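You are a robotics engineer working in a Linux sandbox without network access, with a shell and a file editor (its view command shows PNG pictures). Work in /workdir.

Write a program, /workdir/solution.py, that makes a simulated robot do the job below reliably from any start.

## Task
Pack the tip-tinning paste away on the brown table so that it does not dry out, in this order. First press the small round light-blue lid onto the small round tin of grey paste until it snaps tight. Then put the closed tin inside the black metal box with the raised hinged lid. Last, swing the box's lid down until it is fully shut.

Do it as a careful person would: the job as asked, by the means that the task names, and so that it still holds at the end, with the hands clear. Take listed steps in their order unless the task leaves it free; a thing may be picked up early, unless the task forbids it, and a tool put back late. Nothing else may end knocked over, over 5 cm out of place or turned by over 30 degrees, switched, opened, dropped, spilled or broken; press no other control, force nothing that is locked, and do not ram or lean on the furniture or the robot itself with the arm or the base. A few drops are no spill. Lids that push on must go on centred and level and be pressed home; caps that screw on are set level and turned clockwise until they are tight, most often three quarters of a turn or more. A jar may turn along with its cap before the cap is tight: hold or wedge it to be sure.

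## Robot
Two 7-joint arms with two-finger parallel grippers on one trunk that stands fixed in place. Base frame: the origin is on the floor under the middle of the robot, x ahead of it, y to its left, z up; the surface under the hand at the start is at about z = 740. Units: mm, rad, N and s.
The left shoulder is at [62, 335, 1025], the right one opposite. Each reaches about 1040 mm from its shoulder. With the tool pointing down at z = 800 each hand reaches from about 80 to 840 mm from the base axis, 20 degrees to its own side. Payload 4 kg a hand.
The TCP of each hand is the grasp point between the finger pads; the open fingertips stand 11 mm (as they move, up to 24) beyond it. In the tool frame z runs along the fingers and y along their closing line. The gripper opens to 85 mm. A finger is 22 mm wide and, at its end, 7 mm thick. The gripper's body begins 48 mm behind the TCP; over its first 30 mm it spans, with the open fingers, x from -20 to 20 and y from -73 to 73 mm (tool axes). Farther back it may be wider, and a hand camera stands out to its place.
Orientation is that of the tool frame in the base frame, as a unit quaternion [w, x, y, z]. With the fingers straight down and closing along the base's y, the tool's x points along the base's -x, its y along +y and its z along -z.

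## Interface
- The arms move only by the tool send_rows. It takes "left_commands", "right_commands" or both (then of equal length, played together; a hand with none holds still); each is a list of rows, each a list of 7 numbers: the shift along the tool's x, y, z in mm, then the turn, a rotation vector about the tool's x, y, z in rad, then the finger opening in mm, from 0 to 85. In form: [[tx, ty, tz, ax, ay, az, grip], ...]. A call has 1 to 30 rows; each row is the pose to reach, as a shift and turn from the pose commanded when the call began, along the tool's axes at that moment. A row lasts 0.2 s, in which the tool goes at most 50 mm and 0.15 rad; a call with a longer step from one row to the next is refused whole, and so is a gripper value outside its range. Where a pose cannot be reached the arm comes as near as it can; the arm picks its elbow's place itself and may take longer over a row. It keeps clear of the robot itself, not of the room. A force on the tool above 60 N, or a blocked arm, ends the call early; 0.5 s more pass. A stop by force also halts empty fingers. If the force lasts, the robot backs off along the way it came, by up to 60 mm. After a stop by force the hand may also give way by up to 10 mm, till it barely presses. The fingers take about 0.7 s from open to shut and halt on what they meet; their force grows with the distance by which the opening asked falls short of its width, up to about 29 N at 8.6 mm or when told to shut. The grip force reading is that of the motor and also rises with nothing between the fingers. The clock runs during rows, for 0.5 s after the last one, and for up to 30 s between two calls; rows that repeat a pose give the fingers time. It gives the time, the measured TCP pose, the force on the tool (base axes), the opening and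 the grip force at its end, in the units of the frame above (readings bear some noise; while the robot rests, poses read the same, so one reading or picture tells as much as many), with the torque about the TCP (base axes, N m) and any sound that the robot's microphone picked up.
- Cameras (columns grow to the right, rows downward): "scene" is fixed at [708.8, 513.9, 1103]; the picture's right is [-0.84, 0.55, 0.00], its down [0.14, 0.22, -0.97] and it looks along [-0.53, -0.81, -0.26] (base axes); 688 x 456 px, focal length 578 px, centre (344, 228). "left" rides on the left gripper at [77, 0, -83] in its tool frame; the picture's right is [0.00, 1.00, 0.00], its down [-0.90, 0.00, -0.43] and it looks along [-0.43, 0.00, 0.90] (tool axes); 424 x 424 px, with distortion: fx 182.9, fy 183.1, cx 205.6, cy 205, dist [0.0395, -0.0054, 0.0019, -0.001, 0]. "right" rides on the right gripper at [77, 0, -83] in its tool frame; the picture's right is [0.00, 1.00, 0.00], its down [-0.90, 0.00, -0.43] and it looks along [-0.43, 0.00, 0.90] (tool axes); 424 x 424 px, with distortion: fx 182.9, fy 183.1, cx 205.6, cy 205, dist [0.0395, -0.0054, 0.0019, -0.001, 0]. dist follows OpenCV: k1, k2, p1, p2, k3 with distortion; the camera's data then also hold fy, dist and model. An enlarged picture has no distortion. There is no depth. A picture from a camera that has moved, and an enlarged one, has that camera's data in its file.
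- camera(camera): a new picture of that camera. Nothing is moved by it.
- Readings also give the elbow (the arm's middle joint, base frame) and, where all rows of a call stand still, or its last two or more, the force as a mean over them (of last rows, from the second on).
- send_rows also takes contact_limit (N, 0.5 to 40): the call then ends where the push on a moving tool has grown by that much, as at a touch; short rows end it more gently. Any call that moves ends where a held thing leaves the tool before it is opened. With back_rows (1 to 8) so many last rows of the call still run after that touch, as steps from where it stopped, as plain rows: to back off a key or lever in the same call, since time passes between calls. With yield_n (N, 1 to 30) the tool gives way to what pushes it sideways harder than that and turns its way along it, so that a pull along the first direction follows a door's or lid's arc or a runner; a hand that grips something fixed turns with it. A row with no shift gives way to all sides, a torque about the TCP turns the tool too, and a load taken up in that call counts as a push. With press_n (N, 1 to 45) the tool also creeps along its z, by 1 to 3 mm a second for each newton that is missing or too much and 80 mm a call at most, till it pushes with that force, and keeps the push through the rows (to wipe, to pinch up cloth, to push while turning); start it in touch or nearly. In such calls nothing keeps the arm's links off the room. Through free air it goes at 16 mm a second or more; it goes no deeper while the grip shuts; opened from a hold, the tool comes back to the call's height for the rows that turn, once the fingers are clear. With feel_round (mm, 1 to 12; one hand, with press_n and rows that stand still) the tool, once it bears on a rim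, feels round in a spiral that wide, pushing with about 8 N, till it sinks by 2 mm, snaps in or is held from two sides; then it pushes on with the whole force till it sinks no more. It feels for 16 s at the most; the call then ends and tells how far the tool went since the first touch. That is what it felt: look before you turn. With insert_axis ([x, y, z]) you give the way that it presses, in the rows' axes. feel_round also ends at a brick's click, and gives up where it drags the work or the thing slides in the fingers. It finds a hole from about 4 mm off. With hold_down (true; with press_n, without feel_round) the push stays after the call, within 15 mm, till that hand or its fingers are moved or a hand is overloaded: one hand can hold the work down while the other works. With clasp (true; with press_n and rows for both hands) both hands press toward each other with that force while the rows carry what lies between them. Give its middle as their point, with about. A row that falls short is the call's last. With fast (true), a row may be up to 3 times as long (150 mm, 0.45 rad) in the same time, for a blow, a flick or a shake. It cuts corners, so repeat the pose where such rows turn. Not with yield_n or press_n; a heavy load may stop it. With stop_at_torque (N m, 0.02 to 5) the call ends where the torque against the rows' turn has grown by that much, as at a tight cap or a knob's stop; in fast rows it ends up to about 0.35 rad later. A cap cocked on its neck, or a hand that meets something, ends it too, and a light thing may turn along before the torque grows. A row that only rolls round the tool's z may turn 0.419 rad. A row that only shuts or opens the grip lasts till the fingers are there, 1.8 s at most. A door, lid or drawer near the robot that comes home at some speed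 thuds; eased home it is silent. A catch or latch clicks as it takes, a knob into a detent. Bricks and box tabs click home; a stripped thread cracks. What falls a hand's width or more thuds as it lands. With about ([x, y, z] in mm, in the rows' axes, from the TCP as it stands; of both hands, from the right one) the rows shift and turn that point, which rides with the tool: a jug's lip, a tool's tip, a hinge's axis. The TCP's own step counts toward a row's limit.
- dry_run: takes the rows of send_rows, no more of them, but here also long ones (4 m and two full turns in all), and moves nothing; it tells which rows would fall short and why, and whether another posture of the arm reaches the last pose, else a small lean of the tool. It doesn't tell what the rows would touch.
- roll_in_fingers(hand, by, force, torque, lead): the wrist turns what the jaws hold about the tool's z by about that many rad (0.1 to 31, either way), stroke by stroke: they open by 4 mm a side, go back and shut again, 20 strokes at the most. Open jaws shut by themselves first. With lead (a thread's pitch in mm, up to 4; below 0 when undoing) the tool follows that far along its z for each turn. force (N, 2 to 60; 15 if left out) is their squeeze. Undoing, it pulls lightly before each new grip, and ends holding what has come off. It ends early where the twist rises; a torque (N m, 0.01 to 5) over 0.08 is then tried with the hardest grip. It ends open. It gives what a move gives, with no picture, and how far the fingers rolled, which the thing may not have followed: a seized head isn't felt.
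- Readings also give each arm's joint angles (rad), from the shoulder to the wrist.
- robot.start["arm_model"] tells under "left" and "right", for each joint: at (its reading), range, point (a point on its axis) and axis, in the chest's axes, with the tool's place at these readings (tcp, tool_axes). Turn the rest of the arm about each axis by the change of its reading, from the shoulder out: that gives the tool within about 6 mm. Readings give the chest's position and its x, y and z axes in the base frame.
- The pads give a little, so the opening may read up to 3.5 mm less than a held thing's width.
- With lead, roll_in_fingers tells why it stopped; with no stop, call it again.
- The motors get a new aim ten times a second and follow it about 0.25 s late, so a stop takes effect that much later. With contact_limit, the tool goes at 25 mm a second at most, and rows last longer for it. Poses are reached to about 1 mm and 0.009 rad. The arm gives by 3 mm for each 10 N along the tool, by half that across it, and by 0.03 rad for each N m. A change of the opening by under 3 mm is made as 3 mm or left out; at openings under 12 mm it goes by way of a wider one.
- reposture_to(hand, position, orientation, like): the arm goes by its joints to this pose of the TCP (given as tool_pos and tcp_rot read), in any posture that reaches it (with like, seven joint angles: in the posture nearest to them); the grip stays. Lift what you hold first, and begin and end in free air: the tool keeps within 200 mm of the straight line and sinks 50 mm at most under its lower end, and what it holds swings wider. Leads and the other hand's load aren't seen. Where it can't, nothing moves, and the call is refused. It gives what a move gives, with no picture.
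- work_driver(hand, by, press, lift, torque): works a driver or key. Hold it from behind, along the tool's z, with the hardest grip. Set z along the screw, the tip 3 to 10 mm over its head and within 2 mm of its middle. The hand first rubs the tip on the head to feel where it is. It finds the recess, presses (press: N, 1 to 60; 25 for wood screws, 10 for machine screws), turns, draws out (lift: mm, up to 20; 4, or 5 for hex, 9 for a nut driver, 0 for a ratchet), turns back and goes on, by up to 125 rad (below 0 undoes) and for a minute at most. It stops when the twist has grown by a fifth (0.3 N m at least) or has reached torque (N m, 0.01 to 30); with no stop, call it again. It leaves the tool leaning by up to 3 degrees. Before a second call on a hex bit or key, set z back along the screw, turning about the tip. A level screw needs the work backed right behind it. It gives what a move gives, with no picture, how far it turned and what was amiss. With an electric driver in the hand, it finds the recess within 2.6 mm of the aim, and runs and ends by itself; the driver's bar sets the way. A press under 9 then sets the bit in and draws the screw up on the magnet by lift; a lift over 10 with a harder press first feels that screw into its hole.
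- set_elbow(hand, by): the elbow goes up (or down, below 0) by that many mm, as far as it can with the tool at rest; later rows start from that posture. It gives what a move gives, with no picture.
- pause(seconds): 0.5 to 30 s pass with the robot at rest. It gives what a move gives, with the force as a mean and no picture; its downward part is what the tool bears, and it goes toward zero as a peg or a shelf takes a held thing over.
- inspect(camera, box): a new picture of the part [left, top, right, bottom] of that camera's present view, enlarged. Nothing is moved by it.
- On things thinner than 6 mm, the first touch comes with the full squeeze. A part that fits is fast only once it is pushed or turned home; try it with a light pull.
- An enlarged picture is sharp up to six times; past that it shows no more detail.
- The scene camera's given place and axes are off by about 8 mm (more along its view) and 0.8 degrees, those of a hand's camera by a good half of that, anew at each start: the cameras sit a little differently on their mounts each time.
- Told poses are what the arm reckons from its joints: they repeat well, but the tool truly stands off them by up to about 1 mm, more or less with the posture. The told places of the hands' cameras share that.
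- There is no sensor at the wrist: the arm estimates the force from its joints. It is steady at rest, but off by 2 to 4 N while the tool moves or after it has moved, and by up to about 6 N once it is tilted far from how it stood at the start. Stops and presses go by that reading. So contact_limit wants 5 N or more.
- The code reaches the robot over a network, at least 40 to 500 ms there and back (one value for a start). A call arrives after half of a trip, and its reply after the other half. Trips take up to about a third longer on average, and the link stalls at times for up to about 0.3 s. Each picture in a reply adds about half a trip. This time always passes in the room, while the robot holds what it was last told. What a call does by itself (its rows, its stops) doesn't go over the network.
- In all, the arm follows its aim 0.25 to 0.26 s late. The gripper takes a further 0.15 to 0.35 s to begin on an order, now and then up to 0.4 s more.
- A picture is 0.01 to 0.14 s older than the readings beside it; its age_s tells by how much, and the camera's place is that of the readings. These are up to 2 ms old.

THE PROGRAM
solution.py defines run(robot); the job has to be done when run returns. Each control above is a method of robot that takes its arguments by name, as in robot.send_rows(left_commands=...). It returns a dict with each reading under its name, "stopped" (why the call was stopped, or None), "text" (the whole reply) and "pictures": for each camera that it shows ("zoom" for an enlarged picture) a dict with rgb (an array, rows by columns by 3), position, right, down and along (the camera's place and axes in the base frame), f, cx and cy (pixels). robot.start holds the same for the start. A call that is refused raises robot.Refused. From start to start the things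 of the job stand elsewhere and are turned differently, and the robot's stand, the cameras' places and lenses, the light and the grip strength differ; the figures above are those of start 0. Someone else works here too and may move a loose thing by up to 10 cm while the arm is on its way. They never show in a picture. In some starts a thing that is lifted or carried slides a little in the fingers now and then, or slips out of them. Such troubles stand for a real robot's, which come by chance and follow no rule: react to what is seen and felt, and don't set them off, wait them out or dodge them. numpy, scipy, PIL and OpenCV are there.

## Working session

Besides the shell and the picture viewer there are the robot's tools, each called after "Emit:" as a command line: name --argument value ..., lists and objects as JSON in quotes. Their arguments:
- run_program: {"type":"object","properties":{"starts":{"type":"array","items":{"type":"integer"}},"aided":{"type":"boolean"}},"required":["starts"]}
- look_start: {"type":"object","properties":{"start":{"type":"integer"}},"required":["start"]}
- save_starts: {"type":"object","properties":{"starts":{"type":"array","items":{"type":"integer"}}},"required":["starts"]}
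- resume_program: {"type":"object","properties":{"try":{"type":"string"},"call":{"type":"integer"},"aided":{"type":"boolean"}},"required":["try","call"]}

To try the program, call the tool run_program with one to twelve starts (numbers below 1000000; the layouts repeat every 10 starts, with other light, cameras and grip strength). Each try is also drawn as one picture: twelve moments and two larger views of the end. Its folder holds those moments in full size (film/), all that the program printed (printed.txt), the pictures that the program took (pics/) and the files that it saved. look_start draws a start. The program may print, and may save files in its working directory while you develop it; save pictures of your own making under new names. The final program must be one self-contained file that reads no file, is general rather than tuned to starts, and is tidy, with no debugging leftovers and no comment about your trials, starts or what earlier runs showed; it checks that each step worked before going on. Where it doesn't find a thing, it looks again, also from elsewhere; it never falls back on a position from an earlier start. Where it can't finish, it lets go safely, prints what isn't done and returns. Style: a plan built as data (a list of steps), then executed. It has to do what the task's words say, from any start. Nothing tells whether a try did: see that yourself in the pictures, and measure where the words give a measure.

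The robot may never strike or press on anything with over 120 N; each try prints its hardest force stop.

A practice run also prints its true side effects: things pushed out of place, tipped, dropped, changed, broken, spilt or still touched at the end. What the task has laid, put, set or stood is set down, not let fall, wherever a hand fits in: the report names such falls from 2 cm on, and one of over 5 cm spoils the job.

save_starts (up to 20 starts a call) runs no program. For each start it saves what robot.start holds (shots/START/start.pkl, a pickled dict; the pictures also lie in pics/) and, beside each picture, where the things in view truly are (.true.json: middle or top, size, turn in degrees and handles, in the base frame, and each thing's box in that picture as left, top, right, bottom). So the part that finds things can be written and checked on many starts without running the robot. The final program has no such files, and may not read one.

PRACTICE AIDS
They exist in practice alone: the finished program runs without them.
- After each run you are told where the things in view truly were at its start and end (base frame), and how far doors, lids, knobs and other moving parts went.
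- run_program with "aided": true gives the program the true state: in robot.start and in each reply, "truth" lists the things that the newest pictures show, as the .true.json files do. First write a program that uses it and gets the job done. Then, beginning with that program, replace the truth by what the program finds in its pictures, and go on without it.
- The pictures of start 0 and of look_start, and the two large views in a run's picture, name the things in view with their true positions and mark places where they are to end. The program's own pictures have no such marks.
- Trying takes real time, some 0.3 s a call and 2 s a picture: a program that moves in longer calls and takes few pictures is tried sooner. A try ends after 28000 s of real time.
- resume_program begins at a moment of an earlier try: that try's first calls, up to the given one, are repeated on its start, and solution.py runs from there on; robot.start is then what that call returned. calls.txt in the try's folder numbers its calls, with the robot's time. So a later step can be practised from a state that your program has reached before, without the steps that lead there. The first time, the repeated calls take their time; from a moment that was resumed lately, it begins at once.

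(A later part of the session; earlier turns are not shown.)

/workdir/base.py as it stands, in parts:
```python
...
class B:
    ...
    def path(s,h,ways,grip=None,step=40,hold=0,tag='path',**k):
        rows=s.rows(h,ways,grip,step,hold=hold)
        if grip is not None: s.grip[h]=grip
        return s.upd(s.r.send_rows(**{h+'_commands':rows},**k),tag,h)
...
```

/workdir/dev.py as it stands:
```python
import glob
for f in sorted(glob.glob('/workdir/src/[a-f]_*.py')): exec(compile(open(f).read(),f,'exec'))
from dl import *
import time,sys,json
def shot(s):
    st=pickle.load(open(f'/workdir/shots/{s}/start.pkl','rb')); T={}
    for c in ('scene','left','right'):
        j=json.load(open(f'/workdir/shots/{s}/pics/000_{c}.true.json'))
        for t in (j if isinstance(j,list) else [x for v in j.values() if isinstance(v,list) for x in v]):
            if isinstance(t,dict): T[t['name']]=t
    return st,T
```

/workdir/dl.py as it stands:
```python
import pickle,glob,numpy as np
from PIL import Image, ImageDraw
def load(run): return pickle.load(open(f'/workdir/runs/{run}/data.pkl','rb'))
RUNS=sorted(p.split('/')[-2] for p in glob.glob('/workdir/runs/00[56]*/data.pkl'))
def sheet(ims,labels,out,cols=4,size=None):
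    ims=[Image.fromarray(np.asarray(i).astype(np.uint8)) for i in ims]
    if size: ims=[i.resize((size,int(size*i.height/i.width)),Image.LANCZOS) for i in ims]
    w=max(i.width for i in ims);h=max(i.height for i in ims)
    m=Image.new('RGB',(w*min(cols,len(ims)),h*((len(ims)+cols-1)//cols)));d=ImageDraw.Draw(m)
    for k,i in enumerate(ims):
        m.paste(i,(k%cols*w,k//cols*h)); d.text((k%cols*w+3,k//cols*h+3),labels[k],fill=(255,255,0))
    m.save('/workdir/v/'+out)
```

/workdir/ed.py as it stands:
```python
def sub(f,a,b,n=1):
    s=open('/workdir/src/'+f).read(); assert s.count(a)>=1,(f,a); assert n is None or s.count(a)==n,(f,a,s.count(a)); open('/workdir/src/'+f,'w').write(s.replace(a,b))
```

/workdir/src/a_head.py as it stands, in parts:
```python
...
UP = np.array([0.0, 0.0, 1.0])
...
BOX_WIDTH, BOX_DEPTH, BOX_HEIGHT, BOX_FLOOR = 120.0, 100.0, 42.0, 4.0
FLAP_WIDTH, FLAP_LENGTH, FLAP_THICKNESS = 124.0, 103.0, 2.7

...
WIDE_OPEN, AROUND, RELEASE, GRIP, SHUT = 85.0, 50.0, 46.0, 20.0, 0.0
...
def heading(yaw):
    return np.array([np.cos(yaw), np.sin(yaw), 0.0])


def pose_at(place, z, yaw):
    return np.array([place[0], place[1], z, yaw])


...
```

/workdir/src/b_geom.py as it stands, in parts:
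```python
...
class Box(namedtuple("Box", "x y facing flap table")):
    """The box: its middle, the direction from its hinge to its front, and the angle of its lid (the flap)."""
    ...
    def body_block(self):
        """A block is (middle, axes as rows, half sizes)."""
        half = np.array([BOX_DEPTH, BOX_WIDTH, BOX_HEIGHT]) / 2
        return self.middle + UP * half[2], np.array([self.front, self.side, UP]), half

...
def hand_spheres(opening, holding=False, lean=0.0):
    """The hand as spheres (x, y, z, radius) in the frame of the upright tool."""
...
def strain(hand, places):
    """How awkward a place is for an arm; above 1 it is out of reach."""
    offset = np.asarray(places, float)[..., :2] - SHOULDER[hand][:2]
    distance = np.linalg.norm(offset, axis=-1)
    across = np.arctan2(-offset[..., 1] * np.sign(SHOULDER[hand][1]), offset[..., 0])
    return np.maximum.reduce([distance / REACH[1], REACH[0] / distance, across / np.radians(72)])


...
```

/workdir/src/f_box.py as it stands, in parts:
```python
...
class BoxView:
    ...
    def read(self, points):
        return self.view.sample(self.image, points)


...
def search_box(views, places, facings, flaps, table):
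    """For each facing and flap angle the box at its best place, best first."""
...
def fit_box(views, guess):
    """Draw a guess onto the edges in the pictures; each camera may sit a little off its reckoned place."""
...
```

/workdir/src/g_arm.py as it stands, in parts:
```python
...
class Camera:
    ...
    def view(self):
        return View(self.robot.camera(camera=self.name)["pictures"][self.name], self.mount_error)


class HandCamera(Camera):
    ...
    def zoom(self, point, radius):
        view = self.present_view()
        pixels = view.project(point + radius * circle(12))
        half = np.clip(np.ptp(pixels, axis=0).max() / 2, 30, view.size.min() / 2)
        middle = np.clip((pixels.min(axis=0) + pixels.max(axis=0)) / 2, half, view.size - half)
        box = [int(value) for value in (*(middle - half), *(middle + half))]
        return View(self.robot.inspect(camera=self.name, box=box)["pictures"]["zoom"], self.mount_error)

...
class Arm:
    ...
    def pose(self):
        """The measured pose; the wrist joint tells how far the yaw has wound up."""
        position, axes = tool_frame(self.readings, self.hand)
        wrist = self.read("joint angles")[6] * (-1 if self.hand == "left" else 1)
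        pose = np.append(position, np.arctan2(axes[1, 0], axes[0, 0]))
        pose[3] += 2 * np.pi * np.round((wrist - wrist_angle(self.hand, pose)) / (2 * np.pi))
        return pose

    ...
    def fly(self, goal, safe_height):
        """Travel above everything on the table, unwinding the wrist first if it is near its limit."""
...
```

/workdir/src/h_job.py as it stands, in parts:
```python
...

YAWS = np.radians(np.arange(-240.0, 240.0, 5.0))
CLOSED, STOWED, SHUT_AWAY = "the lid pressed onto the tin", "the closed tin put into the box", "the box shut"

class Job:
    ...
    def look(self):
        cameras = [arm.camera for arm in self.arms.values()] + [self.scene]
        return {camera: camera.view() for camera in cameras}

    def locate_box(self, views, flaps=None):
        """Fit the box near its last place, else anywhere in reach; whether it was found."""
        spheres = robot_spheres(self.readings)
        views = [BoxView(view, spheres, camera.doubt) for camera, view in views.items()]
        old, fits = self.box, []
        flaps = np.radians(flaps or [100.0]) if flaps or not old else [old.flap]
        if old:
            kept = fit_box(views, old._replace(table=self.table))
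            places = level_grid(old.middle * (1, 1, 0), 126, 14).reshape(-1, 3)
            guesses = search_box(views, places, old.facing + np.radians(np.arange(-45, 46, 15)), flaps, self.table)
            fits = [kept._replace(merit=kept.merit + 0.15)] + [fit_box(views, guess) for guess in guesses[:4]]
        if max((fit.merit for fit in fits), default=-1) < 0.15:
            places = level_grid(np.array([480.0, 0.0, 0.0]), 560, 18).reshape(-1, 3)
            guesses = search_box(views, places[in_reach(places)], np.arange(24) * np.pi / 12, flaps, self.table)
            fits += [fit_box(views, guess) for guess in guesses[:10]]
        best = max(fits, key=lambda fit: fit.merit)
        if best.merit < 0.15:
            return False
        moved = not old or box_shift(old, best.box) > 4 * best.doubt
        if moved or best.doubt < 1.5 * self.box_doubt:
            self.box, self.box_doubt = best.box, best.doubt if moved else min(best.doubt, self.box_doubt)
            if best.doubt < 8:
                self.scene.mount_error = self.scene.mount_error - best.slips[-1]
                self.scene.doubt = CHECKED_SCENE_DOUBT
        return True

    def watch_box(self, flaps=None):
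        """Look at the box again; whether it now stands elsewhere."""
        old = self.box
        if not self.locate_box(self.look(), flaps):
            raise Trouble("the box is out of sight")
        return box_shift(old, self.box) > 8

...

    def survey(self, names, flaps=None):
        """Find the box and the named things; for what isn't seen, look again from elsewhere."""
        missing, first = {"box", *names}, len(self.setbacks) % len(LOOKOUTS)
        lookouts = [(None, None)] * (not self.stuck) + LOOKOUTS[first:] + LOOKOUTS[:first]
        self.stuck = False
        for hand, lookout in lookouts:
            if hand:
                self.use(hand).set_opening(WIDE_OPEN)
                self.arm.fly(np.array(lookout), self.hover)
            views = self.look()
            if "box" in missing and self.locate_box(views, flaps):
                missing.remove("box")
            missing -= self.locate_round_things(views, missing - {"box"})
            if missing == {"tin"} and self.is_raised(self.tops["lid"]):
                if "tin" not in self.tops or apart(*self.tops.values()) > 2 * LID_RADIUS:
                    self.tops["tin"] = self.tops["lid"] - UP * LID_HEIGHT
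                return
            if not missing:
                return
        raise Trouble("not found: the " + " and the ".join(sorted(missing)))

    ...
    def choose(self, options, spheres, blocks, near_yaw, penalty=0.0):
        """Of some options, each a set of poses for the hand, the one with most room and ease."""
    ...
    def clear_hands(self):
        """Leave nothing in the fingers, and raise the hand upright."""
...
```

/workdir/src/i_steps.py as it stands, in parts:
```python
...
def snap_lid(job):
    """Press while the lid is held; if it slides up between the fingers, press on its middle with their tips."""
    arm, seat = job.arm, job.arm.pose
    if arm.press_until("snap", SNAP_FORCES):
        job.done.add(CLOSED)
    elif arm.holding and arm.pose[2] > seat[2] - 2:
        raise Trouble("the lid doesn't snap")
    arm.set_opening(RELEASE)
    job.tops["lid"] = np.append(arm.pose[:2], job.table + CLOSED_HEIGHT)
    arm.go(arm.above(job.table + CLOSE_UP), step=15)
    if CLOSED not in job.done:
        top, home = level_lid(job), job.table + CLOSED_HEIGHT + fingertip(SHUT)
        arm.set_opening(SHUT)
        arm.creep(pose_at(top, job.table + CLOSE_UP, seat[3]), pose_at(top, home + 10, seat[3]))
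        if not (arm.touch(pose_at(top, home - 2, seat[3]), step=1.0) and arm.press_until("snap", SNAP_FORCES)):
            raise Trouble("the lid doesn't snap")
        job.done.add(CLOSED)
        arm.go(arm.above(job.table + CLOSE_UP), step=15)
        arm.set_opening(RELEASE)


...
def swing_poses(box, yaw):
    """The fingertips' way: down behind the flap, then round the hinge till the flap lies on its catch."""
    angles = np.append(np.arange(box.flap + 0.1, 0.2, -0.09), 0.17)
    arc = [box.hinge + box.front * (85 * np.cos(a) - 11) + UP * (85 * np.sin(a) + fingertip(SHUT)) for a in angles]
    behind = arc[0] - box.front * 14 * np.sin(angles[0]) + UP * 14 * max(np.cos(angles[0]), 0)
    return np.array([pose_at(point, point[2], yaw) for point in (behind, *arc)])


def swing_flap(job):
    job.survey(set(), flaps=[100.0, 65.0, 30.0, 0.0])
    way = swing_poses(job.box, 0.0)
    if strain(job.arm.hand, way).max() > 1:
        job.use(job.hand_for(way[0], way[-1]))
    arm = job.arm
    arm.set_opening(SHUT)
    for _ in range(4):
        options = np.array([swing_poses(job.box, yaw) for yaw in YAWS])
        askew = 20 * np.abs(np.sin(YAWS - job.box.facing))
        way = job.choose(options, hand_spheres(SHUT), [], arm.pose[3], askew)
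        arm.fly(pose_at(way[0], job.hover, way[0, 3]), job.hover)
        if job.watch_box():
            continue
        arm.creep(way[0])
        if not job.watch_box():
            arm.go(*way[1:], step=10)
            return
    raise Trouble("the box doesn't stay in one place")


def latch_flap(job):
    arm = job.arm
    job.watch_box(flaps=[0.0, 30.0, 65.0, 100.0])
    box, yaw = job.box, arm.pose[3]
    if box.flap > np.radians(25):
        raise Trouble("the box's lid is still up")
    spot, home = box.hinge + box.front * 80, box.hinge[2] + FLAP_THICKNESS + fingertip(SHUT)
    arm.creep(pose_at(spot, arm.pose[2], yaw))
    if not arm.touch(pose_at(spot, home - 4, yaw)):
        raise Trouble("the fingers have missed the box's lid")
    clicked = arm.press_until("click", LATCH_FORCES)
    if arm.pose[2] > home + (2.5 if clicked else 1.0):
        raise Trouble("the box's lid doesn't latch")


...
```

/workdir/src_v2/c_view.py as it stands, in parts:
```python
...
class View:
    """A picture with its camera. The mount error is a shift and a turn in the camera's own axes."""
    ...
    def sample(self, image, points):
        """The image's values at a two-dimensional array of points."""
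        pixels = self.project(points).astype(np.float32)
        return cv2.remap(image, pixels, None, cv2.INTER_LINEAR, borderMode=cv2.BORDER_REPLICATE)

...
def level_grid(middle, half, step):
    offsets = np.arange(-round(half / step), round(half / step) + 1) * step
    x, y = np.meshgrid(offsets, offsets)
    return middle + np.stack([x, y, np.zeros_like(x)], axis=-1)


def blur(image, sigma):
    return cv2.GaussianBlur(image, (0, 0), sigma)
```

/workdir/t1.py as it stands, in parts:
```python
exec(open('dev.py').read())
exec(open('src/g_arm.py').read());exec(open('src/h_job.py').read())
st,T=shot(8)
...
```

View /workdir/v/edge.png

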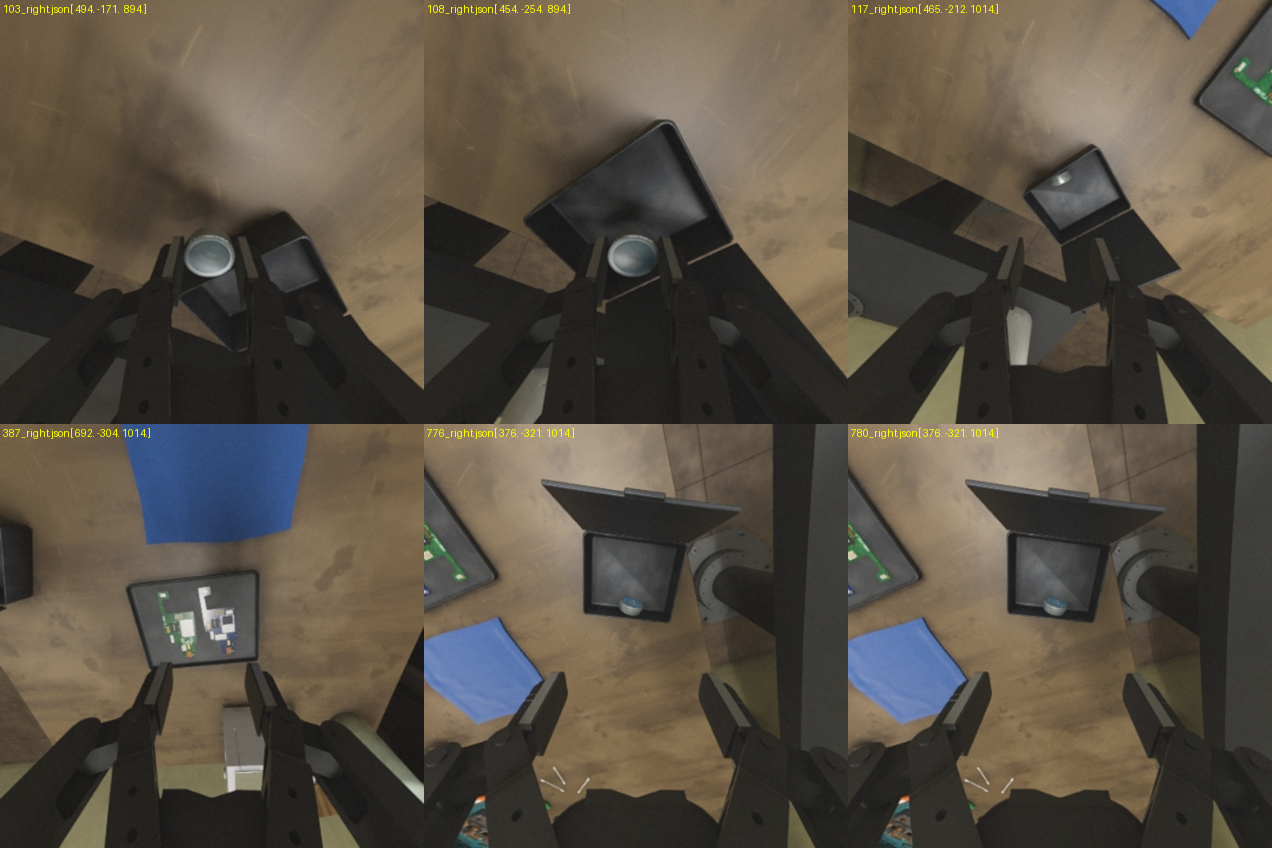

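```bash
cd /workdir && python3 - <<'E'
from ed import sub
sub('src/i_steps.py','pose_at(top, home - 2, seat[3]), step=1.0)','pose_at(top, home - 6, seat[3]), step=1.0)')
sub('src/i_steps.py','np.arange(box.flap + 0.1, 0.2, -0.09)','np.arange(max(box.flap, FLAP_OPEN) + 0.1, 0.2, -0.09)')
sub('src/a_head.py','FLAP_WIDTH, FLAP_LENGTH, FLAP_THICKNESS = 124.0, 103.0, 2.7','FLAP_WIDTH, FLAP_LENGTH, FLAP_THICKNESS, FLAP_OPEN = 124.0, 103.0, 2.7, np.radians(100.0)')
sub('src/h_job.py','''        flaps = np.radians(flaps or [100.0]) if flaps or not old else [old.flap]
        if old:
            kept = fit_box(views, old._replace(table=self.table))
            places = level_grid(old.middle * (1, 1, 0), 126, 14).reshape(-1, 3)
            guesses = search_box(views, places, old.facing + np.radians(np.arange(-45, 46, 15)), flaps, self.table)
            fits = [kept._replace(merit=kept.merit + 0.15)] + [fit_box(views, guess) for guess in guesses[:4]]
''','''        flaps = ANY_FLAP if any_flap else [old.flap if old else FLAP_OPEN]
        if old:
            kept = [fit_box(views, old._replace(flap=flap, table=self.table)) for flap in flaps]
            places = level_grid(old.middle * (1, 1, 0), 126, 14).reshape(-1, 3)
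            guesses = search_box(views, places, old.facing + np.radians(np.arange(-45, 46, 15)), flaps, self.table)
            fits = [fit._replace(merit=fit.merit + 0.15) for fit in kept]
            fits += [fit_box(views, guess) for guess in guesses[:4]]
''')
sub('src/h_job.py','def locate_box(self, views, flaps=None):','def locate_box(self, views, any_flap=False):')
sub('src/h_job.py','def watch_box(self, flaps=None):','def watch_box(self, any_flap=False):')
sub('src/h_job.py','self.locate_box(self.look(), flaps)','self.locate_box(self.look(), any_flap)')
sub('src/h_job.py','def survey(self, names, flaps=None):','def survey(self, names, any_flap=False):')
sub('src/h_job.py','self.locate_box(views, flaps)','self.locate_box(views, any_flap)')
sub('src/h_job.py','YAWS = np.radians(np.arange(-240.0, 240.0, 5.0))','YAWS = np.radians(np.arange(-240.0, 240.0, 5.0))\nANY_FLAP = np.linspace(0.0, FLAP_OPEN, 5)')
sub('src/i_steps.py','job.survey(set(), flaps=[100.0, 65.0, 30.0, 0.0])','job.survey(set(), any_flap=True)')
sub('src/i_steps.py','job.watch_box(flaps=[0.0, 30.0, 65.0, 100.0])','job.watch_box(any_flap=True)')
E
cat > exp/t2.py <<'E'
_TABLE = {k: [('set_tin_into_box','drop_box',o)] for k,o in enumerate([(36,0),(42,0),(46,0),(53,0),(56,0),(60,0),(64,0),(0,56),(0,64),(0,50)])}
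E
cat > exp/peek.py <<'E'

import pickle as _pk
_PK = []
def _peek(job, tag):
    arm = job.arm; job.clear_hands(); job.watch_box(); b = job.box
    if strain(arm.hand, b.middle) > 1: return
    options = np.array([[pose_at(b.middle - 77 * heading(yaw), job.hover, yaw)] for yaw in YAWS])
    back = arm.pose
    arm.fly(job.choose(options, hand_spheres(SHUT), [], arm.pose[3])[0], job.hover)
    job.watch_box(); b = job.box
    v = arm.camera.zoom(b.middle + UP * 20, 120)
    _PK.append((tag, v.picture, arm.camera.mount_error, tuple(b))); _pk.dump(_PK, open('peek.pkl', 'wb'))
def _empty(job):
    if not _PK: _peek(job, 'empty')
def _dropped(job):
    try: PLAN_OLD[1][1][2](job)
    except Trouble as e: print(e)
    _peek(job, 'dropped')
    job.done.add(STOWED)
    try: job.survey({'lid'}); print('FOUND', job.tops['lid'])
    except Trouble as e: print(e)
PLAN_OLD = PLAN
PLAN = [PLAN[0], (STOWED, [_empty, *PLAN[1][1][:2], _dropped])]
E
cat exp/t2.py exp/faults.py exp/peek.py > /tmp/p.py; sh mk.sh dev /tmp/p.py
```

```text
1517 solution.pyTraceback (most recent call last):
  File "<stdin>", line 2, in <module>
  File "/workdir/ed.py", line 2, in sub
    s=open('/workdir/src/'+f).read(); assert s.count(a)>=1,(f,a); assert n is None or s.count(a)==n,(f,a,s.count(a)); open('/workdir/src/'+f,'w').write(s.replace(a,b))
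      ~~~~^^^^^^^^^^^^^^^^^^^
FileNotFoundError: [Errno 2] No such file or directory: '/workdir/src/src/i_steps.py'
```

Emit:
run_program --starts '[110,111,112,113,114,115,116,117,118,119]'

```text
start 110: the program ran to its end; ended at 278 s after 184 calls; force stops 0; side effects: none; picture: runs/014_start110/film.png
truly, at the start (base frame, mm): tip tinner tin middle [404.0, 49.0, 745.0], turned -148.0 degrees; stencil tin middle [481.0, -155.0, 761.0], turned -68.0 degrees; stencil tin lid middle [537.0, -132.0, 831.0], turned to 100.0 degrees (shut 0.0, open 110.0); tip tinner lid middle [480.0, 50.0, 743.0], turned -90.0 degrees; cotton swab middle [688.0, 179.0, 742.0], turned -138.0 degrees; cotton swab middle [726.0, 118.0, 742.0], turned -96.0 degrees; cross precision screwdriver middle [771.0, -10.0, 746.0], turned -6.0 degrees; flat precision screwdriver middle [756.0, -56.0, 746.0], turned 14.0 degrees
truly, at the end (base frame, mm): tip tinner tin middle [478.0, -145.0, 752.0], turned 80.0 degrees; stencil tin middle [481.0, -155.0, 761.0], turned -68.0 degrees; stencil tin lid middle [537.0, -132.0, 831.0], turned to 100.1 degrees (shut 0.0, open 110.0); tip tinner lid middle [478.0, -145.0, 747.0], turned 22.0 degrees; microfibre cloth middle [703.0, -202.0, 743.0], its own corners [[605.0, -109.0, 743.0], [609.0, -295.0, 743.0], [795.0, -292.0, 743.0], [791.0, -107.0, 743.0]], 100% lying open; flat precision screwdriver middle [756.0, -56.0, 746.0], turned 14.0 degrees; phone mainboard middle [635.0, -416.0, 746.0], turned -89.0 degrees; board tray middle [665.0, -415.0, 747.0], turned -88.0 degrees; phone mainboard middle [700.0, -414.0, 746.0], turned -86.0 degrees; cross precision screwdriver middle [771.0, -10.0, 746.0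], turned -6.0 degrees
truly, parts that move: stencil tin lid turns from 0 (shut) to 110 (open) degrees: 100 at the start, 100 to 100.1 on the way, 100.1 at the end
FAULTS [('set_tin_into_box', 'drop_box', (36, 0))]
the hand has lost its hold
not found: the lid
done: the lid pressed onto the tin
done: the closed tin put into the box

start 111: the program ran to its end; ended at 241 s after 196 calls; force stops 0; side effects: none; picture: runs/014_start111/film.png
truly, at the start (base frame, mm): tip tinner tin middle [413.0, -179.0, 745.0], turned 61.0 degrees; stencil tin middle [460.0, -21.0, 761.0], turned -132.0 degrees; stencil tin lid middle [505.0, -61.0, 831.0], turned to 100.0 degrees (shut 0.0, open 110.0); tip tinner lid middle [480.0, 100.0, 743.0], turned -90.0 degrees; cotton swab middle [688.0, 230.0, 742.0], turned -138.0 degrees; cotton swab middle [726.0, 168.0, 742.0], turned -96.0 degrees; cotton swab middle [761.0, 200.0, 742.0], turned -66.0 degrees; cross precision screwdriver middle [771.0, 40.0, 746.0], turned -6.0 degrees; higher capacity phone battery middle [638.0, 470.0, 742.0], turned -121.0 degrees; mobile phone middle [760.0, 370.0, 746.0], turned -78.0 degrees; flat precision screwdriver middle [756.0, -6.0, 746.0], turned 14.0 degrees; toothbrush middle [830.0, 200.0, 748.0], turned -82.0 degrees; phone mainboard middle [635.0, -366.0, 746.0], turned -89.0 degrees
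truly, at the end (base frame, mm): tip tinner tin middle [466.0, -28.0, 752.0], turned 50.0 degrees; stencil tin middle [460.0, -21.0, 761.0], turned -132.0 degrees; stencil tin lid middle [505.0, -61.0, 831.0], turned to 100.0 degrees (shut 0.0, open 110.0); microfibre cloth middle [703.0, -152.0, 743.0], its own corners [[605.0, -59.0, 743.0], [609.0, -245.0, 743.0], [795.0, -242.0, 743.0], [791.0, -56.0, 743.0]], 100% lying open; tip tinner lid middle [466.0, -28.0, 747.0], turned -169.0 degrees; phone mainboard middle [635.0, -366.0, 746.0], turned -89.0 degrees; board tray middle [665.0, -365.0, 747.0], turned -88.0 degrees; phone mainboard middle [700.0, -364.0, 746.0], turned -86.0 degrees; flat precision screwdriver middle [756.0, -6.0, 746.0], turned 14.0 degrees; cross precision screwdriver middle [771.0, 40.0, 746.0], turned -6.0 degrees
truly, parts that move: stencil tin lid turns from 0 (shut) to 110 (open) degrees: 100 at the start, 100 to 100 on the way, 100 at the end
FAULTS [('set_tin_into_box', 'drop_box', (42, 0))]
the hand has lost its hold
not found: the lid
done: the lid pressed onto the tin
done: the closed tin put into the box

start 112: the program ran to its end; ended at 230 s after 190 calls; force stops 0; side effects: none; picture: runs/014_start112/film.png
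truly, at the start (base frame, mm): tip tinner tin middle [341.0, 73.0, 745.0], turned -79.0 degrees; stencil tin middle [373.0, -258.0, 761.0], turned 138.0 degrees; stencil tin lid middle [332.0, -303.0, 831.0], turned to 100.0 degrees (shut 0.0, open 110.0); tip tinner lid middle [480.0, 100.0, 743.0], turned -90.0 degrees; phone mainboard middle [635.0, -366.0, 746.0], turned -89.0 degrees; board tray middle [665.0, -365.0, 747.0], turned -88.0 degrees; phone mainboard middle [700.0, -364.0, 746.0], turned -86.0 degrees
truly, at the end (base frame, mm): tip tinner tin middle [408.0, -233.0, 761.0], turned -49.0 degrees; stencil tin middle [373.0, -258.0, 761.0], turned 138.0 degrees; stencil tin lid middle [332.0, -303.0, 831.0], turned to 100.0 degrees (shut 0.0, open 110.0); tip tinner lid middle [404.0, -237.0, 762.0], turned -54.0 degrees; microfibre cloth middle [703.0, -152.0, 743.0], its own corners [[605.0, -59.0, 743.0], [609.0, -245.0, 743.0], [795.0, -242.0, 743.0], [791.0, -57.0, 743.0]], 100% lying open; phone mainboard middle [635.0, -366.0, 746.0], turned -89.0 degrees; board tray middle [665.0, -365.0, 747.0], turned -88.0 degrees; phone mainboard middle [700.0, -364.0, 746.0], turned -86.0 degrees; flat precision screwdriver middle [756.0, -6.0, 746.0], turned 14.0 degrees; cross precision screwdriver middle [771.0, 40.0, 746.0], turned -6.0 degrees
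truly, parts that move: stencil tin lid turns from 0 (shut) to 110 (open) degrees: 100 at the start, 100 to 100 on the way, 100 at the end
FAULTS [('set_tin_into_box', 'drop_box', (46, 0))]
the hand has lost its hold
not found: the lid
done: the lid pressed onto the tin
done: the closed tin put into the box

start 113: the program ran to its end; ended at 157 s after 148 calls; force stops 0; side effects: none; picture: runs/014_start113/film.png
truly, at the start (base frame, mm): tip tinner tin middle [413.0, 98.0, 745.0], turned -115.0 degrees; stencil tin middle [513.0, 25.0, 761.0], turned -172.0 degrees; stencil tin lid middle [521.0, -35.0, 831.0], turned to 100.0 degrees (shut 0.0, open 110.0); tip tinner lid middle [480.0, 150.0, 743.0], turned -90.0 degrees; cotton swab middle [688.0, 280.0, 742.0], turned -138.0 degrees; phone mainboard middle [635.0, -316.0, 746.0], turned -89.0 degrees; cotton swab middle [726.0, 218.0, 742.0], turned -96.0 degrees; board tray middle [665.0, -315.0, 747.0], turned -88.0 degrees
truly, at the end (base frame, mm): tip tinner tin middle [504.0, 53.0, 748.0], turned 38.0 degrees; stencil tin middle [518.0, -51.0, 761.0], turned -171.0 degrees; stencil tin lid middle [528.0, -111.0, 831.0], turned to 100.3 degrees (shut 0.0, open 110.0); tip tinner lid middle [504.0, 53.0, 743.0], turned -33.0 degrees; phone mainboard middle [635.0, -316.0, 746.0], turned -89.0 degrees; microfibre cloth middle [703.0, -102.0, 743.0], its own corners [[605.0, -9.0, 743.0], [609.0, -195.0, 743.0], [795.0, -192.0, 743.0], [791.0, -6.0, 743.0]], 100% lying open; board tray middle [665.0, -315.0, 747.0], turned -88.0 degrees
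truly, parts that move: stencil tin lid turns from 0 (shut) to 110 (open) degrees: 100 at the start, 100 to 100.3 on the way, 100.3 at the end
FAULTS [('set_tin_into_box', 'drop_box', (53, 0))]
the hand has lost its hold
FOUND [503.05741475  64.83440496 752.73333333]
done: the lid pressed onto the tin
done: the closed tin put into the box

start 114: the program ran to its end; ended at 135 s after 116 calls; force stops 0; side effects: none; picture: runs/014_start114/film.png
truly, at the start (base frame, mm): tip tinner tin middle [527.0, 0.0, 745.0], turned -115.0 degrees; stencil tin middle [512.0, -300.0, 761.0], turned -138.0 degrees; stencil tin lid middle [553.0, -345.0, 831.0], turned to 100.0 degrees (shut 0.0, open 110.0); phone mainboard middle [685.0, -316.0, 746.0], turned -89.0 degrees; board tray middle [715.0, -315.0, 747.0], turned -88.0 degrees; phone mainboard middle [750.0, -314.0, 746.0], turned -86.0 degrees; cleaner lid middle [809.0, -590.0, 856.0], turned to -0.0 degrees (shut 0.0, open 105.0); tip tinner lid middle [530.0, 150.0, 743.0], turned -90.0 degrees
truly, at the end (base frame, mm): tip tinner tin middle [430.0, -229.0, 745.0], turned 46.0 degrees; stencil tin middle [512.0, -300.0, 761.0], turned -138.0 degrees; stencil tin lid middle [553.0, -345.0, 831.0], turned to 100.0 degrees (shut 0.0, open 110.0); tip tinner lid middle [430.0, -229.0, 750.0], turned 67.0 degrees; phone mainboard middle [685.0, -316.0, 746.0], turned -89.0 degrees; board tray middle [715.0, -315.0, 747.0], turned -88.0 degrees; phone mainboard middle [750.0, -314.0, 746.0], turned -86.0 degrees; cleaner lid middle [809.0, -590.0, 856.0], turned to -0.0 degrees (shut 0.0, open 105.0); ultrasonic cleaner middle [810.0, -590.0, 796.0], turned -90.0 degrees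; microfibre cloth middle [753.0, -102.0, 743.0], its own corners [[655.0, -9.0, 743.0], [659.0, -195.0, 743.0], [845.0, -192.0, 743.0], [841.0, -7.0, 743.0]], 100% lying open
truly, parts that move: stencil tin lid turns from 0 (shut) to 110 (open) degrees: 100 at the start, 100 to 100 on the way, 100 at the end; cleaner lid turns from 0 (shut) to 105 (open) degrees: -0 at the start, -0 to -0 on the way, -0 at the end; cleaner start button slides from 0 (shut) to 2 (open) mm: -0 at the start, -0 to -0 on the way, -0 at the end
FAULTS [('set_tin_into_box', 'drop_box', (56, 0))]
the hand has lost its hold
FOUND [ 439.40674867 -233.86726079  752.53333333]
done: the lid pressed onto the tin
done: the closed tin put into the box

start 115: the program ran to its end; ended at 118 s after 107 calls; force stops 0; side effects: none; picture: runs/014_start115/film.png
truly, at the start (base frame, mm): tip tinner tin middle [483.0, -93.0, 745.0], turned 175.0 degrees; stencil tin middle [393.0, -284.0, 761.0], turned 154.0 degrees; stencil tin lid middle [367.0, -338.0, 831.0], turned to 100.0 degrees (shut 0.0, open 110.0); tip tinner lid middle [480.0, 50.0, 743.0], turned -90.0 degrees; phone mainboard middle [635.0, -416.0, 746.0], turned -89.0 degrees; board tray middle [665.0, -415.0, 747.0], turned -88.0 degrees; phone mainboard middle [700.0, -414.0, 746.0], turned -86.0 degrees; cleaner lid middle [759.0, -690.0, 856.0], turned to -0.0 degrees (shut 0.0, open 105.0)
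truly, at the end (base frame, mm): tip tinner tin middle [428.0, -181.0, 745.0], turned -84.0 degrees; stencil tin middle [393.0, -284.0, 761.0], turned 154.0 degrees; stencil tin lid middle [367.0, -338.0, 831.0], turned to 100.0 degrees (shut 0.0, open 110.0); tip tinner lid middle [428.0, -181.0, 750.0], turned 11.0 degrees; board tray middle [665.0, -415.0, 747.0], turned -88.0 degrees; microfibre cloth middle [703.0, -202.0, 743.0], its own corners [[605.0, -109.0, 743.0], [609.0, -295.0, 743.0], [795.0, -292.0, 743.0], [791.0, -106.0, 743.0]], 100% lying open
truly, parts that move: stencil tin lid turns from 0 (shut) to 110 (open) degrees: 100 at the start, 100 to 100 on the way, 100 at the end; cleaner lid turns from 0 (shut) to 105 (open) degrees: -0 at the start, -0 to -0 on the way, -0 at the end
FAULTS [('set_tin_into_box', 'drop_box', (60, 0))]
the hand has lost its hold
FOUND [ 429.82980999 -181.44984617  752.83333333]
done: the lid pressed onto the tin
done: the closed tin put into the box

start 116: the program ran to its end; ended at 202 s after 212 calls; force stops 0; side effects: paste tin on the floor; picture: runs/014_start116/film.png
truly, at the start (base frame, mm): tip tinner tin middle [335.0, -66.0, 745.0], turned -53.0 degrees; stencil tin middle [379.0, -241.0, 761.0], turned -125.0 degrees; stencil tin lid middle [428.0, -276.0, 831.0], turned to 100.0 degrees (shut 0.0, open 110.0); cleaner lid middle [759.0, -690.0, 856.0], turned to -0.0 degrees (shut 0.0, open 105.0); cleaner start button middle [692.0, -751.0, 780.0], slid to -0.0 (shut 0.0, open 2.0); tip tinner lid middle [480.0, 50.0, 743.0], turned -90.0 degrees; phone mainboard middle [635.0, -416.0, 746.0], turned -89.0 degrees; ultrasonic cleaner middle [760.0, -690.0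, 796.0], turned -90.0 degrees; board tray middle [665.0, -415.0, 747.0], turned -88.0 degrees; phone mainboard middle [700.0, -414.0, 746.0], turned -86.0 degrees
truly, at the end (base frame, mm): stencil tin middle [379.0, -241.0, 761.0], turned -125.0 degrees; stencil tin lid middle [428.0, -276.0, 831.0], turned to 100.0 degrees (shut 0.0, open 110.0); cotton swab middle [688.0, 179.0, 742.0], turned -138.0 degrees; cotton swab middle [726.0, 118.0, 742.0], turned -96.0 degrees
truly, parts that move: stencil tin lid turns from 0 (shut) to 110 (open) degrees: 100 at the start, 100 to 100 on the way, 100 at the end; cleaner lid turns from 0 (shut) to 105 (open) degrees: -0 at the start, -0 to -0 on the way, -0 at the end; cleaner start button slides from 0 (shut) to 2 (open) mm: -0 at the start, -0 to -0 on the way, -0 at the end
FAULTS [('set_tin_into_box', 'drop_box', (64, 0))]
setback: the left arm stopped in row 6 (left hand): the held thing left the tool; the commanded pose is now the 
the hand has lost its hold
not found: the lid
done: the lid pressed onto the tin
done: the closed tin put into the box

start 117: the program ran to its end; ended at 120 s after 123 calls; force stops 0; side effects: none; picture: runs/014_start117/film.png
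truly, at the start (base frame, mm): tip tinner tin middle [437.0, -51.0, 745.0], turned 144.0 degrees; stencil tin middle [517.0, -276.0, 761.0], turned 177.0 degrees; stencil tin lid middle [514.0, -336.0, 831.0], turned to 100.0 degrees (shut 0.0, open 110.0); tip tinner lid middle [530.0, 100.0, 743.0], turned -90.0 degrees; phone mainboard middle [685.0, -366.0, 746.0], turned -89.0 degrees; board tray middle [715.0, -365.0, 747.0], turned -88.0 degrees
truly, at the end (base frame, mm): tip tinner tin middle [466.0, -278.0, 761.0], turned 95.0 degrees; stencil tin middle [517.0, -276.0, 761.0], turned 177.0 degrees; stencil tin lid middle [514.0, -336.0, 831.0], turned to 100.0 degrees (shut 0.0, open 110.0); tip tinner lid middle [471.0, -278.0, 762.0], turned -92.0 degrees; phone mainboard middle [685.0, -366.0, 746.0], turned -89.0 degrees; board tray middle [715.0, -365.0, 747.0], turned -88.0 degrees; phone mainboard middle [750.0, -364.0, 746.0], turned -86.0 degrees; microfibre cloth middle [753.0, -152.0, 743.0], its own corners [[655.0, -59.0, 743.0], [659.0, -245.0, 743.0], [845.0, -242.0, 743.0], [841.0, -57.0, 743.0]], 100% lying open
truly, parts that move: stencil tin lid turns from 0 (shut) to 110 (open) degrees: 100 at the start, 100 to 100 on the way, 100 at the end
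FAULTS [('set_tin_into_box', 'drop_box', (0, 56))]
the hand has lost its hold
FOUND [ 759.34670872 -382.58580646  752.73333333]
done: the lid pressed onto the tin
done: the closed tin put into the box

start 118: the program ran to its end; ended at 262 s after 210 calls; force stops 0; side effects: none; picture: runs/014_start118/film.png
truly, at the start (base frame, mm): tip tinner tin middle [442.0, 232.0, 745.0], turned 106.0 degrees; stencil tin middle [637.0, 62.0, 761.0], turned 132.0 degrees; stencil tin lid middle [592.0, 22.0, 831.0], turned to 100.0 degrees (shut 0.0, open 110.0); higher capacity phone battery middle [688.0, 470.0, 742.0], turned -121.0 degrees; tip tinner lid middle [530.0, 100.0, 743.0], turned -90.0 degrees; cotton swab middle [738.0, 229.0, 742.0], turned -138.0 degrees; mobile phone middle [810.0, 370.0, 746.0], turned -78.0 degrees; lower capacity phone battery middle [800.0, 490.0, 742.0], turned -86.0 degrees
truly, at the end (base frame, mm): tip tinner tin middle [578.0, 97.0, 757.0], turned 40.0 degrees; stencil tin middle [637.0, 62.0, 761.0], turned 132.0 degrees; stencil tin lid middle [592.0, 22.0, 831.0], turned to 100.0 degrees (shut 0.0, open 110.0); tip tinner lid middle [575.0, 100.0, 758.0], turned -141.0 degrees
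truly, parts that move: stencil tin lid turns from 0 (shut) to 110 (open) degrees: 100 at the start, 100 to 100 on the way, 100 at the end
FAULTS [('set_tin_into_box', 'drop_box', (0, 64))]
setback: the lid is not where it was
the hand has lost its hold
not found: the lid
done: the lid pressed onto the tin
done: the closed tin put into the box

start 119: the program ran to its end; ended at 173 s after 183 calls; force stops 0; side effects: none; picture: runs/014_start119/film.png
truly, at the start (base frame, mm): tip tinner tin middle [302.0, -200.0, 745.0], turned 169.0 degrees; stencil tin middle [420.0, -299.0, 761.0], turned -120.0 degrees; stencil tin lid middle [472.0, -330.0, 831.0], turned to 100.0 degrees (shut 0.0, open 110.0); tip tinner lid middle [430.0, 50.0, 743.0], turned -90.0 degrees; cleaner lid middle [709.0, -690.0, 856.0], turned to -0.0 degrees (shut 0.0, open 105.0); cleaner start button middle [642.0, -751.0, 780.0], slid to -0.0 (shut 0.0, open 2.0); ultrasonic cleaner middle [710.0, -690.0, 796.0], turned -90.0 degrees; phone mainboard middle [585.0, -416.0, 746.0], turned -89.0 degrees; board tray middle [615.0, -415.0, 747.0], turned -88.0 degrees; phone mainboard middle [650.0, -414.0, 746.0], turned -86.0 degrees; flat precision screwdriver middle [706.0, -56.0, 746.0], turned 14.0 degrees
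truly, at the end (base frame, mm): tip tinner tin middle [389.0, -339.0, 761.0], turned 142.0 degrees; stencil tin middle [420.0, -299.0, 761.0], turned -120.0 degrees; stencil tin lid middle [472.0, -330.0, 831.0], turned to 100.0 degrees (shut 0.0, open 110.0); microfibre cloth middle [653.0, -202.0, 743.0], its own corners [[555.0, -109.0, 743.0], [559.0, -295.0, 743.0], [745.0, -292.0, 743.0], [741.0, -107.0, 743.0]], 100% lying open; tip tinner lid middle [392.0, -335.0, 762.0], turned -61.0 degrees; flat precision screwdriver middle [706.0, -56.0, 746.0], turned 14.0 degrees; phone mainboard middle [585.0, -416.0, 746.0], turned -89.0 degrees; board tray middle [615.0, -415.0, 747.0], turned -88.0 degrees; phone mainboard middle [650.0, -414.0, 746.0], turned -86.0 degrees; cross precision screwdriver middle [721.0, -10.0, 746.0], turned -6.0 degrees; steel parts dish middle [865.0, -55.0, 749.0], turned -90.0 degrees
truly, parts that move: stencil tin lid turns from 0 (shut) to 110 (open) degrees: 100 at the start, 100 to 100 on the way, 100 at the end; cleaner lid turns from 0 (shut) to 105 (open) degrees: -0 at the start, -0 to -0 on the way, -0 at the end; cleaner start button slides from 0 (shut) to 2 (open) mm: -0 at the start, -0 to -0 on the way, -0 at the end
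FAULTS [('set_tin_into_box', 'drop_box', (0, 50))]
the hand has lost its hold
not found: the lid
done: the lid pressed onto the tin
done: the closed tin put into the box
```

```bash
cd /workdir && python3 - <<'E'
from ed import sub
sub('i_steps.py','pose_at(top, home - 2, seat[3]), step=1.0)','pose_at(top, home - 6, seat[3]), step=1.0)')
sub('i_steps.py','np.arange(box.flap + 0.1, 0.2, -0.09)','np.arange(max(box.flap, FLAP_OPEN) + 0.1, 0.2, -0.09)')
sub('a_head.py','FLAP_WIDTH, FLAP_LENGTH, FLAP_THICKNESS = 124.0, 103.0, 2.7','FLAP_WIDTH, FLAP_LENGTH, FLAP_THICKNESS, FLAP_OPEN = 124.0, 103.0, 2.7, np.radians(100.0)')
sub('h_job.py','''        flaps = np.radians(flaps or [100.0]) if flaps or not old else [old.flap]
        if old:
            kept = fit_box(views, old._replace(table=self.table))
            places = level_grid(old.middle * (1, 1, 0), 126, 14).reshape(-1, 3)
            guesses = search_box(views, places, old.facing + np.radians(np.arange(-45, 46, 15)), flaps, self.table)
            fits = [kept._replace(merit=kept.merit + 0.15)] + [fit_box(views, guess) for guess in guesses[:4]]
''','''        flaps = ANY_FLAP if any_flap else [old.flap if old else FLAP_OPEN]
        if old:
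            kept = [fit_box(views, old._replace(flap=flap, table=self.table)) for flap in flaps]
            places = level_grid(old.middle * (1, 1, 0), 126, 14).reshape(-1, 3)
            guesses = search_box(views, places, old.facing + np.radians(np.arange(-45, 46, 15)), flaps, self.table)
            fits = [fit._replace(merit=fit.merit + 0.15) for fit in kept]
            fits += [fit_box(views, guess) for guess in guesses[:4]]
''')
sub('h_job.py','def locate_box(self, views, flaps=None):','def locate_box(self, views, any_flap=False):')
sub('h_job.py','def watch_box(self, flaps=None):','def watch_box(self, any_flap=False):')
sub('h_job.py','self.locate_box(self.look(), flaps)','self.locate_box(self.look(), any_flap)')
sub('h_job.py','def survey(self, names, flaps=None):','def survey(self, names, any_flap=False):')
sub('h_job.py','self.locate_box(views, flaps)','self.locate_box(views, any_flap)')
sub('h_job.py','YAWS = np.radians(np.arange(-240.0, 240.0, 5.0))','YAWS = np.radians(np.arange(-240.0, 240.0, 5.0))\nANY_FLAP = np.linspace(0.0, FLAP_OPEN, 5)')
sub('i_steps.py','job.survey(set(), flaps=[100.0, 65.0, 30.0, 0.0])','job.survey(set(), any_flap=True)')
sub('i_steps.py','job.watch_box(flaps=[0.0, 30.0, 65.0, 100.0])','job.watch_box(any_flap=True)')
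E
python3 - <<'E'
import os; os.chdir('/workdir')
exec(open('dev.py').read())
ims=[];lab=[]
for d in sorted(glob.glob('runs/014*')):
    for tag,pic,err,b in pickle.load(open(d+'/peek.pkl','rb')):
        ims.append(pic['rgb']); lab.append(d[-3:]+' '+tag+str(pic['rgb'].shape))
sheet(ims,lab,'peek.png',cols=5,size=300)
E
```

```text
(no output)
```

View /workdir/v/peek.png

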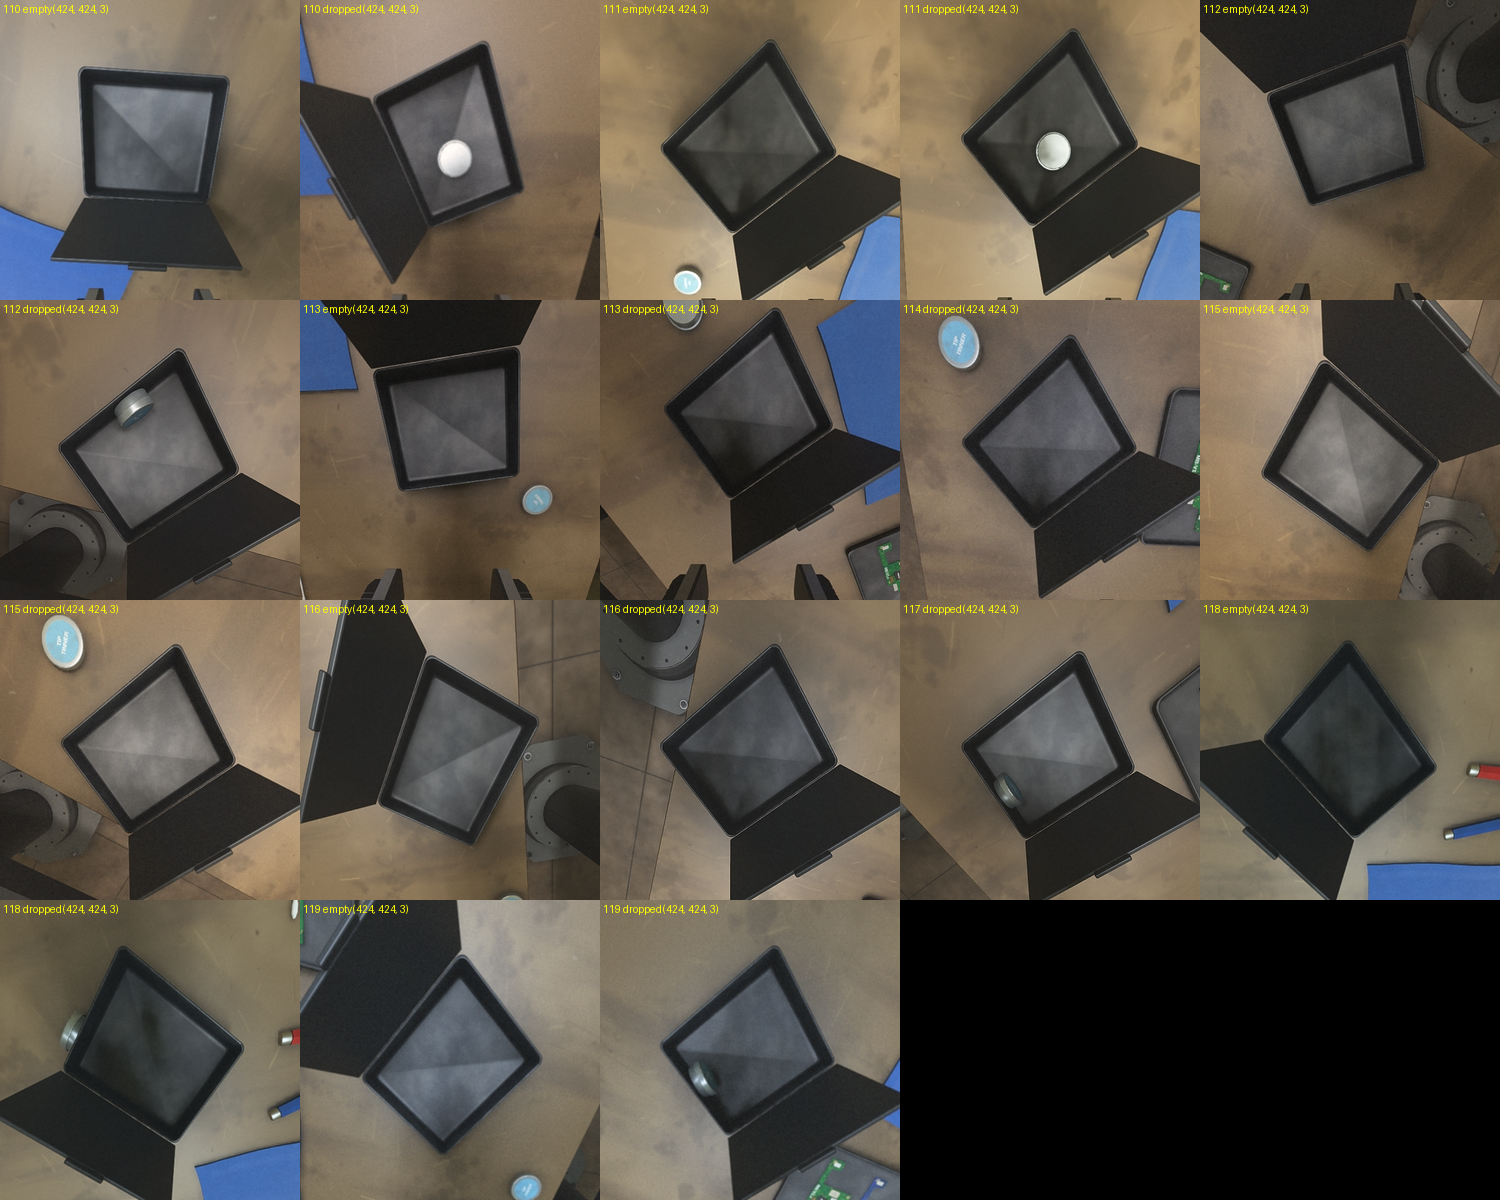

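```bash
cd /workdir && grep -n "ANY_FLAP\|any_flap\|FLAP_OPEN" src/*.py | cut -c1-140; cat > /tmp/gl.py <<'E'
import os; os.chdir('/workdir'); import sys; sys.path.insert(0,'/workdir')
exec(open('dev.py').read())
ims=[];lab=[]
for d in sorted(glob.glob('runs/014*')):
    for tag,pic,err,b in pickle.load(open(d+'/peek.pkl','rb')):
        box=Box(*b); view=View(pic,err); out=[]
        for half,z in ((52,20),(55,20),(52,12)):
            grid = level_grid(np.zeros(3), half, 1.0)[:, 10:-10] @ box.body_block()[1]
            patch = view.sample(view.colours, box.middle + UP * z + grid)
            g = blur(patch.mean(axis=-1), 1.0)
            top = cv2.morphologyEx(g, cv2.MORPH_TOPHAT, np.ones((13, 13))).max()
            top2 = cv2.morphologyEx(g, cv2.MORPH_TOPHAT, np.ones((9, 9))).max()
            out.append((round(float(top),2),round(float(top2),2)))
            if half==52 and z==20: ims.append(np.clip(np.exp(patch)-8,0,255)); lab.append(d[-3:]+tag)
        print(d[-3:],tag,out)
sheet(ims,lab,'peek.png',cols=6,size=170)
E
python3 /tmp/gl.py
```

```text
src/a_head.py:27:FLAP_WIDTH, FLAP_LENGTH, FLAP_THICKNESS, FLAP_OPEN = 124.0, 103.0, 2.7, np.radians(100.0)
src/h_job.py:6:ANY_FLAP = np.linspace(0.0, FLAP_OPEN, 5)
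src/h_job.py:57:    def locate_box(self, views, any_flap=False):
src/h_job.py:62:        flaps = ANY_FLAP if any_flap else [old.flap if old else FLAP_OPEN]
src/h_job.py:84:    def watch_box(self, any_flap=False):
src/h_job.py:87:        if not self.locate_box(self.look(), any_flap):
src/h_job.py:118:    def survey(self, names, any_flap=False):
src/h_job.py:128:            if "box" in missing and self.locate_box(views, any_flap):
src/i_steps.py:147:    angles = np.append(np.arange(max(box.flap, FLAP_OPEN) + 0.1, 0.2, -0.09), 0.17)
src/i_steps.py:154:    job.survey(set(), any_flap=True)
src/i_steps.py:176:    job.watch_box(any_flap=True)
110 empty [(0.32, 0.23), (0.29, 0.29), (0.28, 0.27)]
110 dropped [(0.34, 0.28), (0.34, 0.27), (0.32, 0.22)]
111 empty [(0.33, 0.27), (0.32, 0.28), (0.24, 0.23)]
111 dropped [(0.61, 0.4), (0.61, 0.4), (0.58, 0.4)]
112 empty [(0.13, 0.13), (0.1, 0.1), (0.14, 0.13)]
112 dropped [(1.14, 0.89), (0.64, 0.43), (1.12, 1.06)]
113 empty [(0.25, 0.2), (0.25, 0.2), (0.25, 0.24)]
113 dropped [(0.25, 0.24), (0.29, 0.27), (0.32, 0.28)]
114 dropped [(0.12, 0.11), (0.12, 0.11), (0.12, 0.12)]
115 empty [(0.11, 0.11), (0.13, 0.13), (0.1, 0.08)]
115 dropped [(0.1, 0.08), (0.11, 0.1), (0.09, 0.07)]
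116 empty [(0.31, 0.23), (0.25, 0.2), (0.28, 0.22)]
116 dropped [(0.25, 0.2), (0.22, 0.19), (0.26, 0.18)]
117 dropped [(0.73, 0.47), (0.38, 0.32), (0.73, 0.71)]
118 empty [(0.13, 0.11), (0.3, 0.24), (0.12, 0.1)]
118 dropped [(0.2, 0.15), (0.28, 0.18), (0.16, 0.1)]
119 empty [(0.25, 0.19), (0.28, 0.26), (0.25, 0.19)]
119 dropped [(1.25, 0.72), (0.57, 0.38), (1.25, 1.13)]
```

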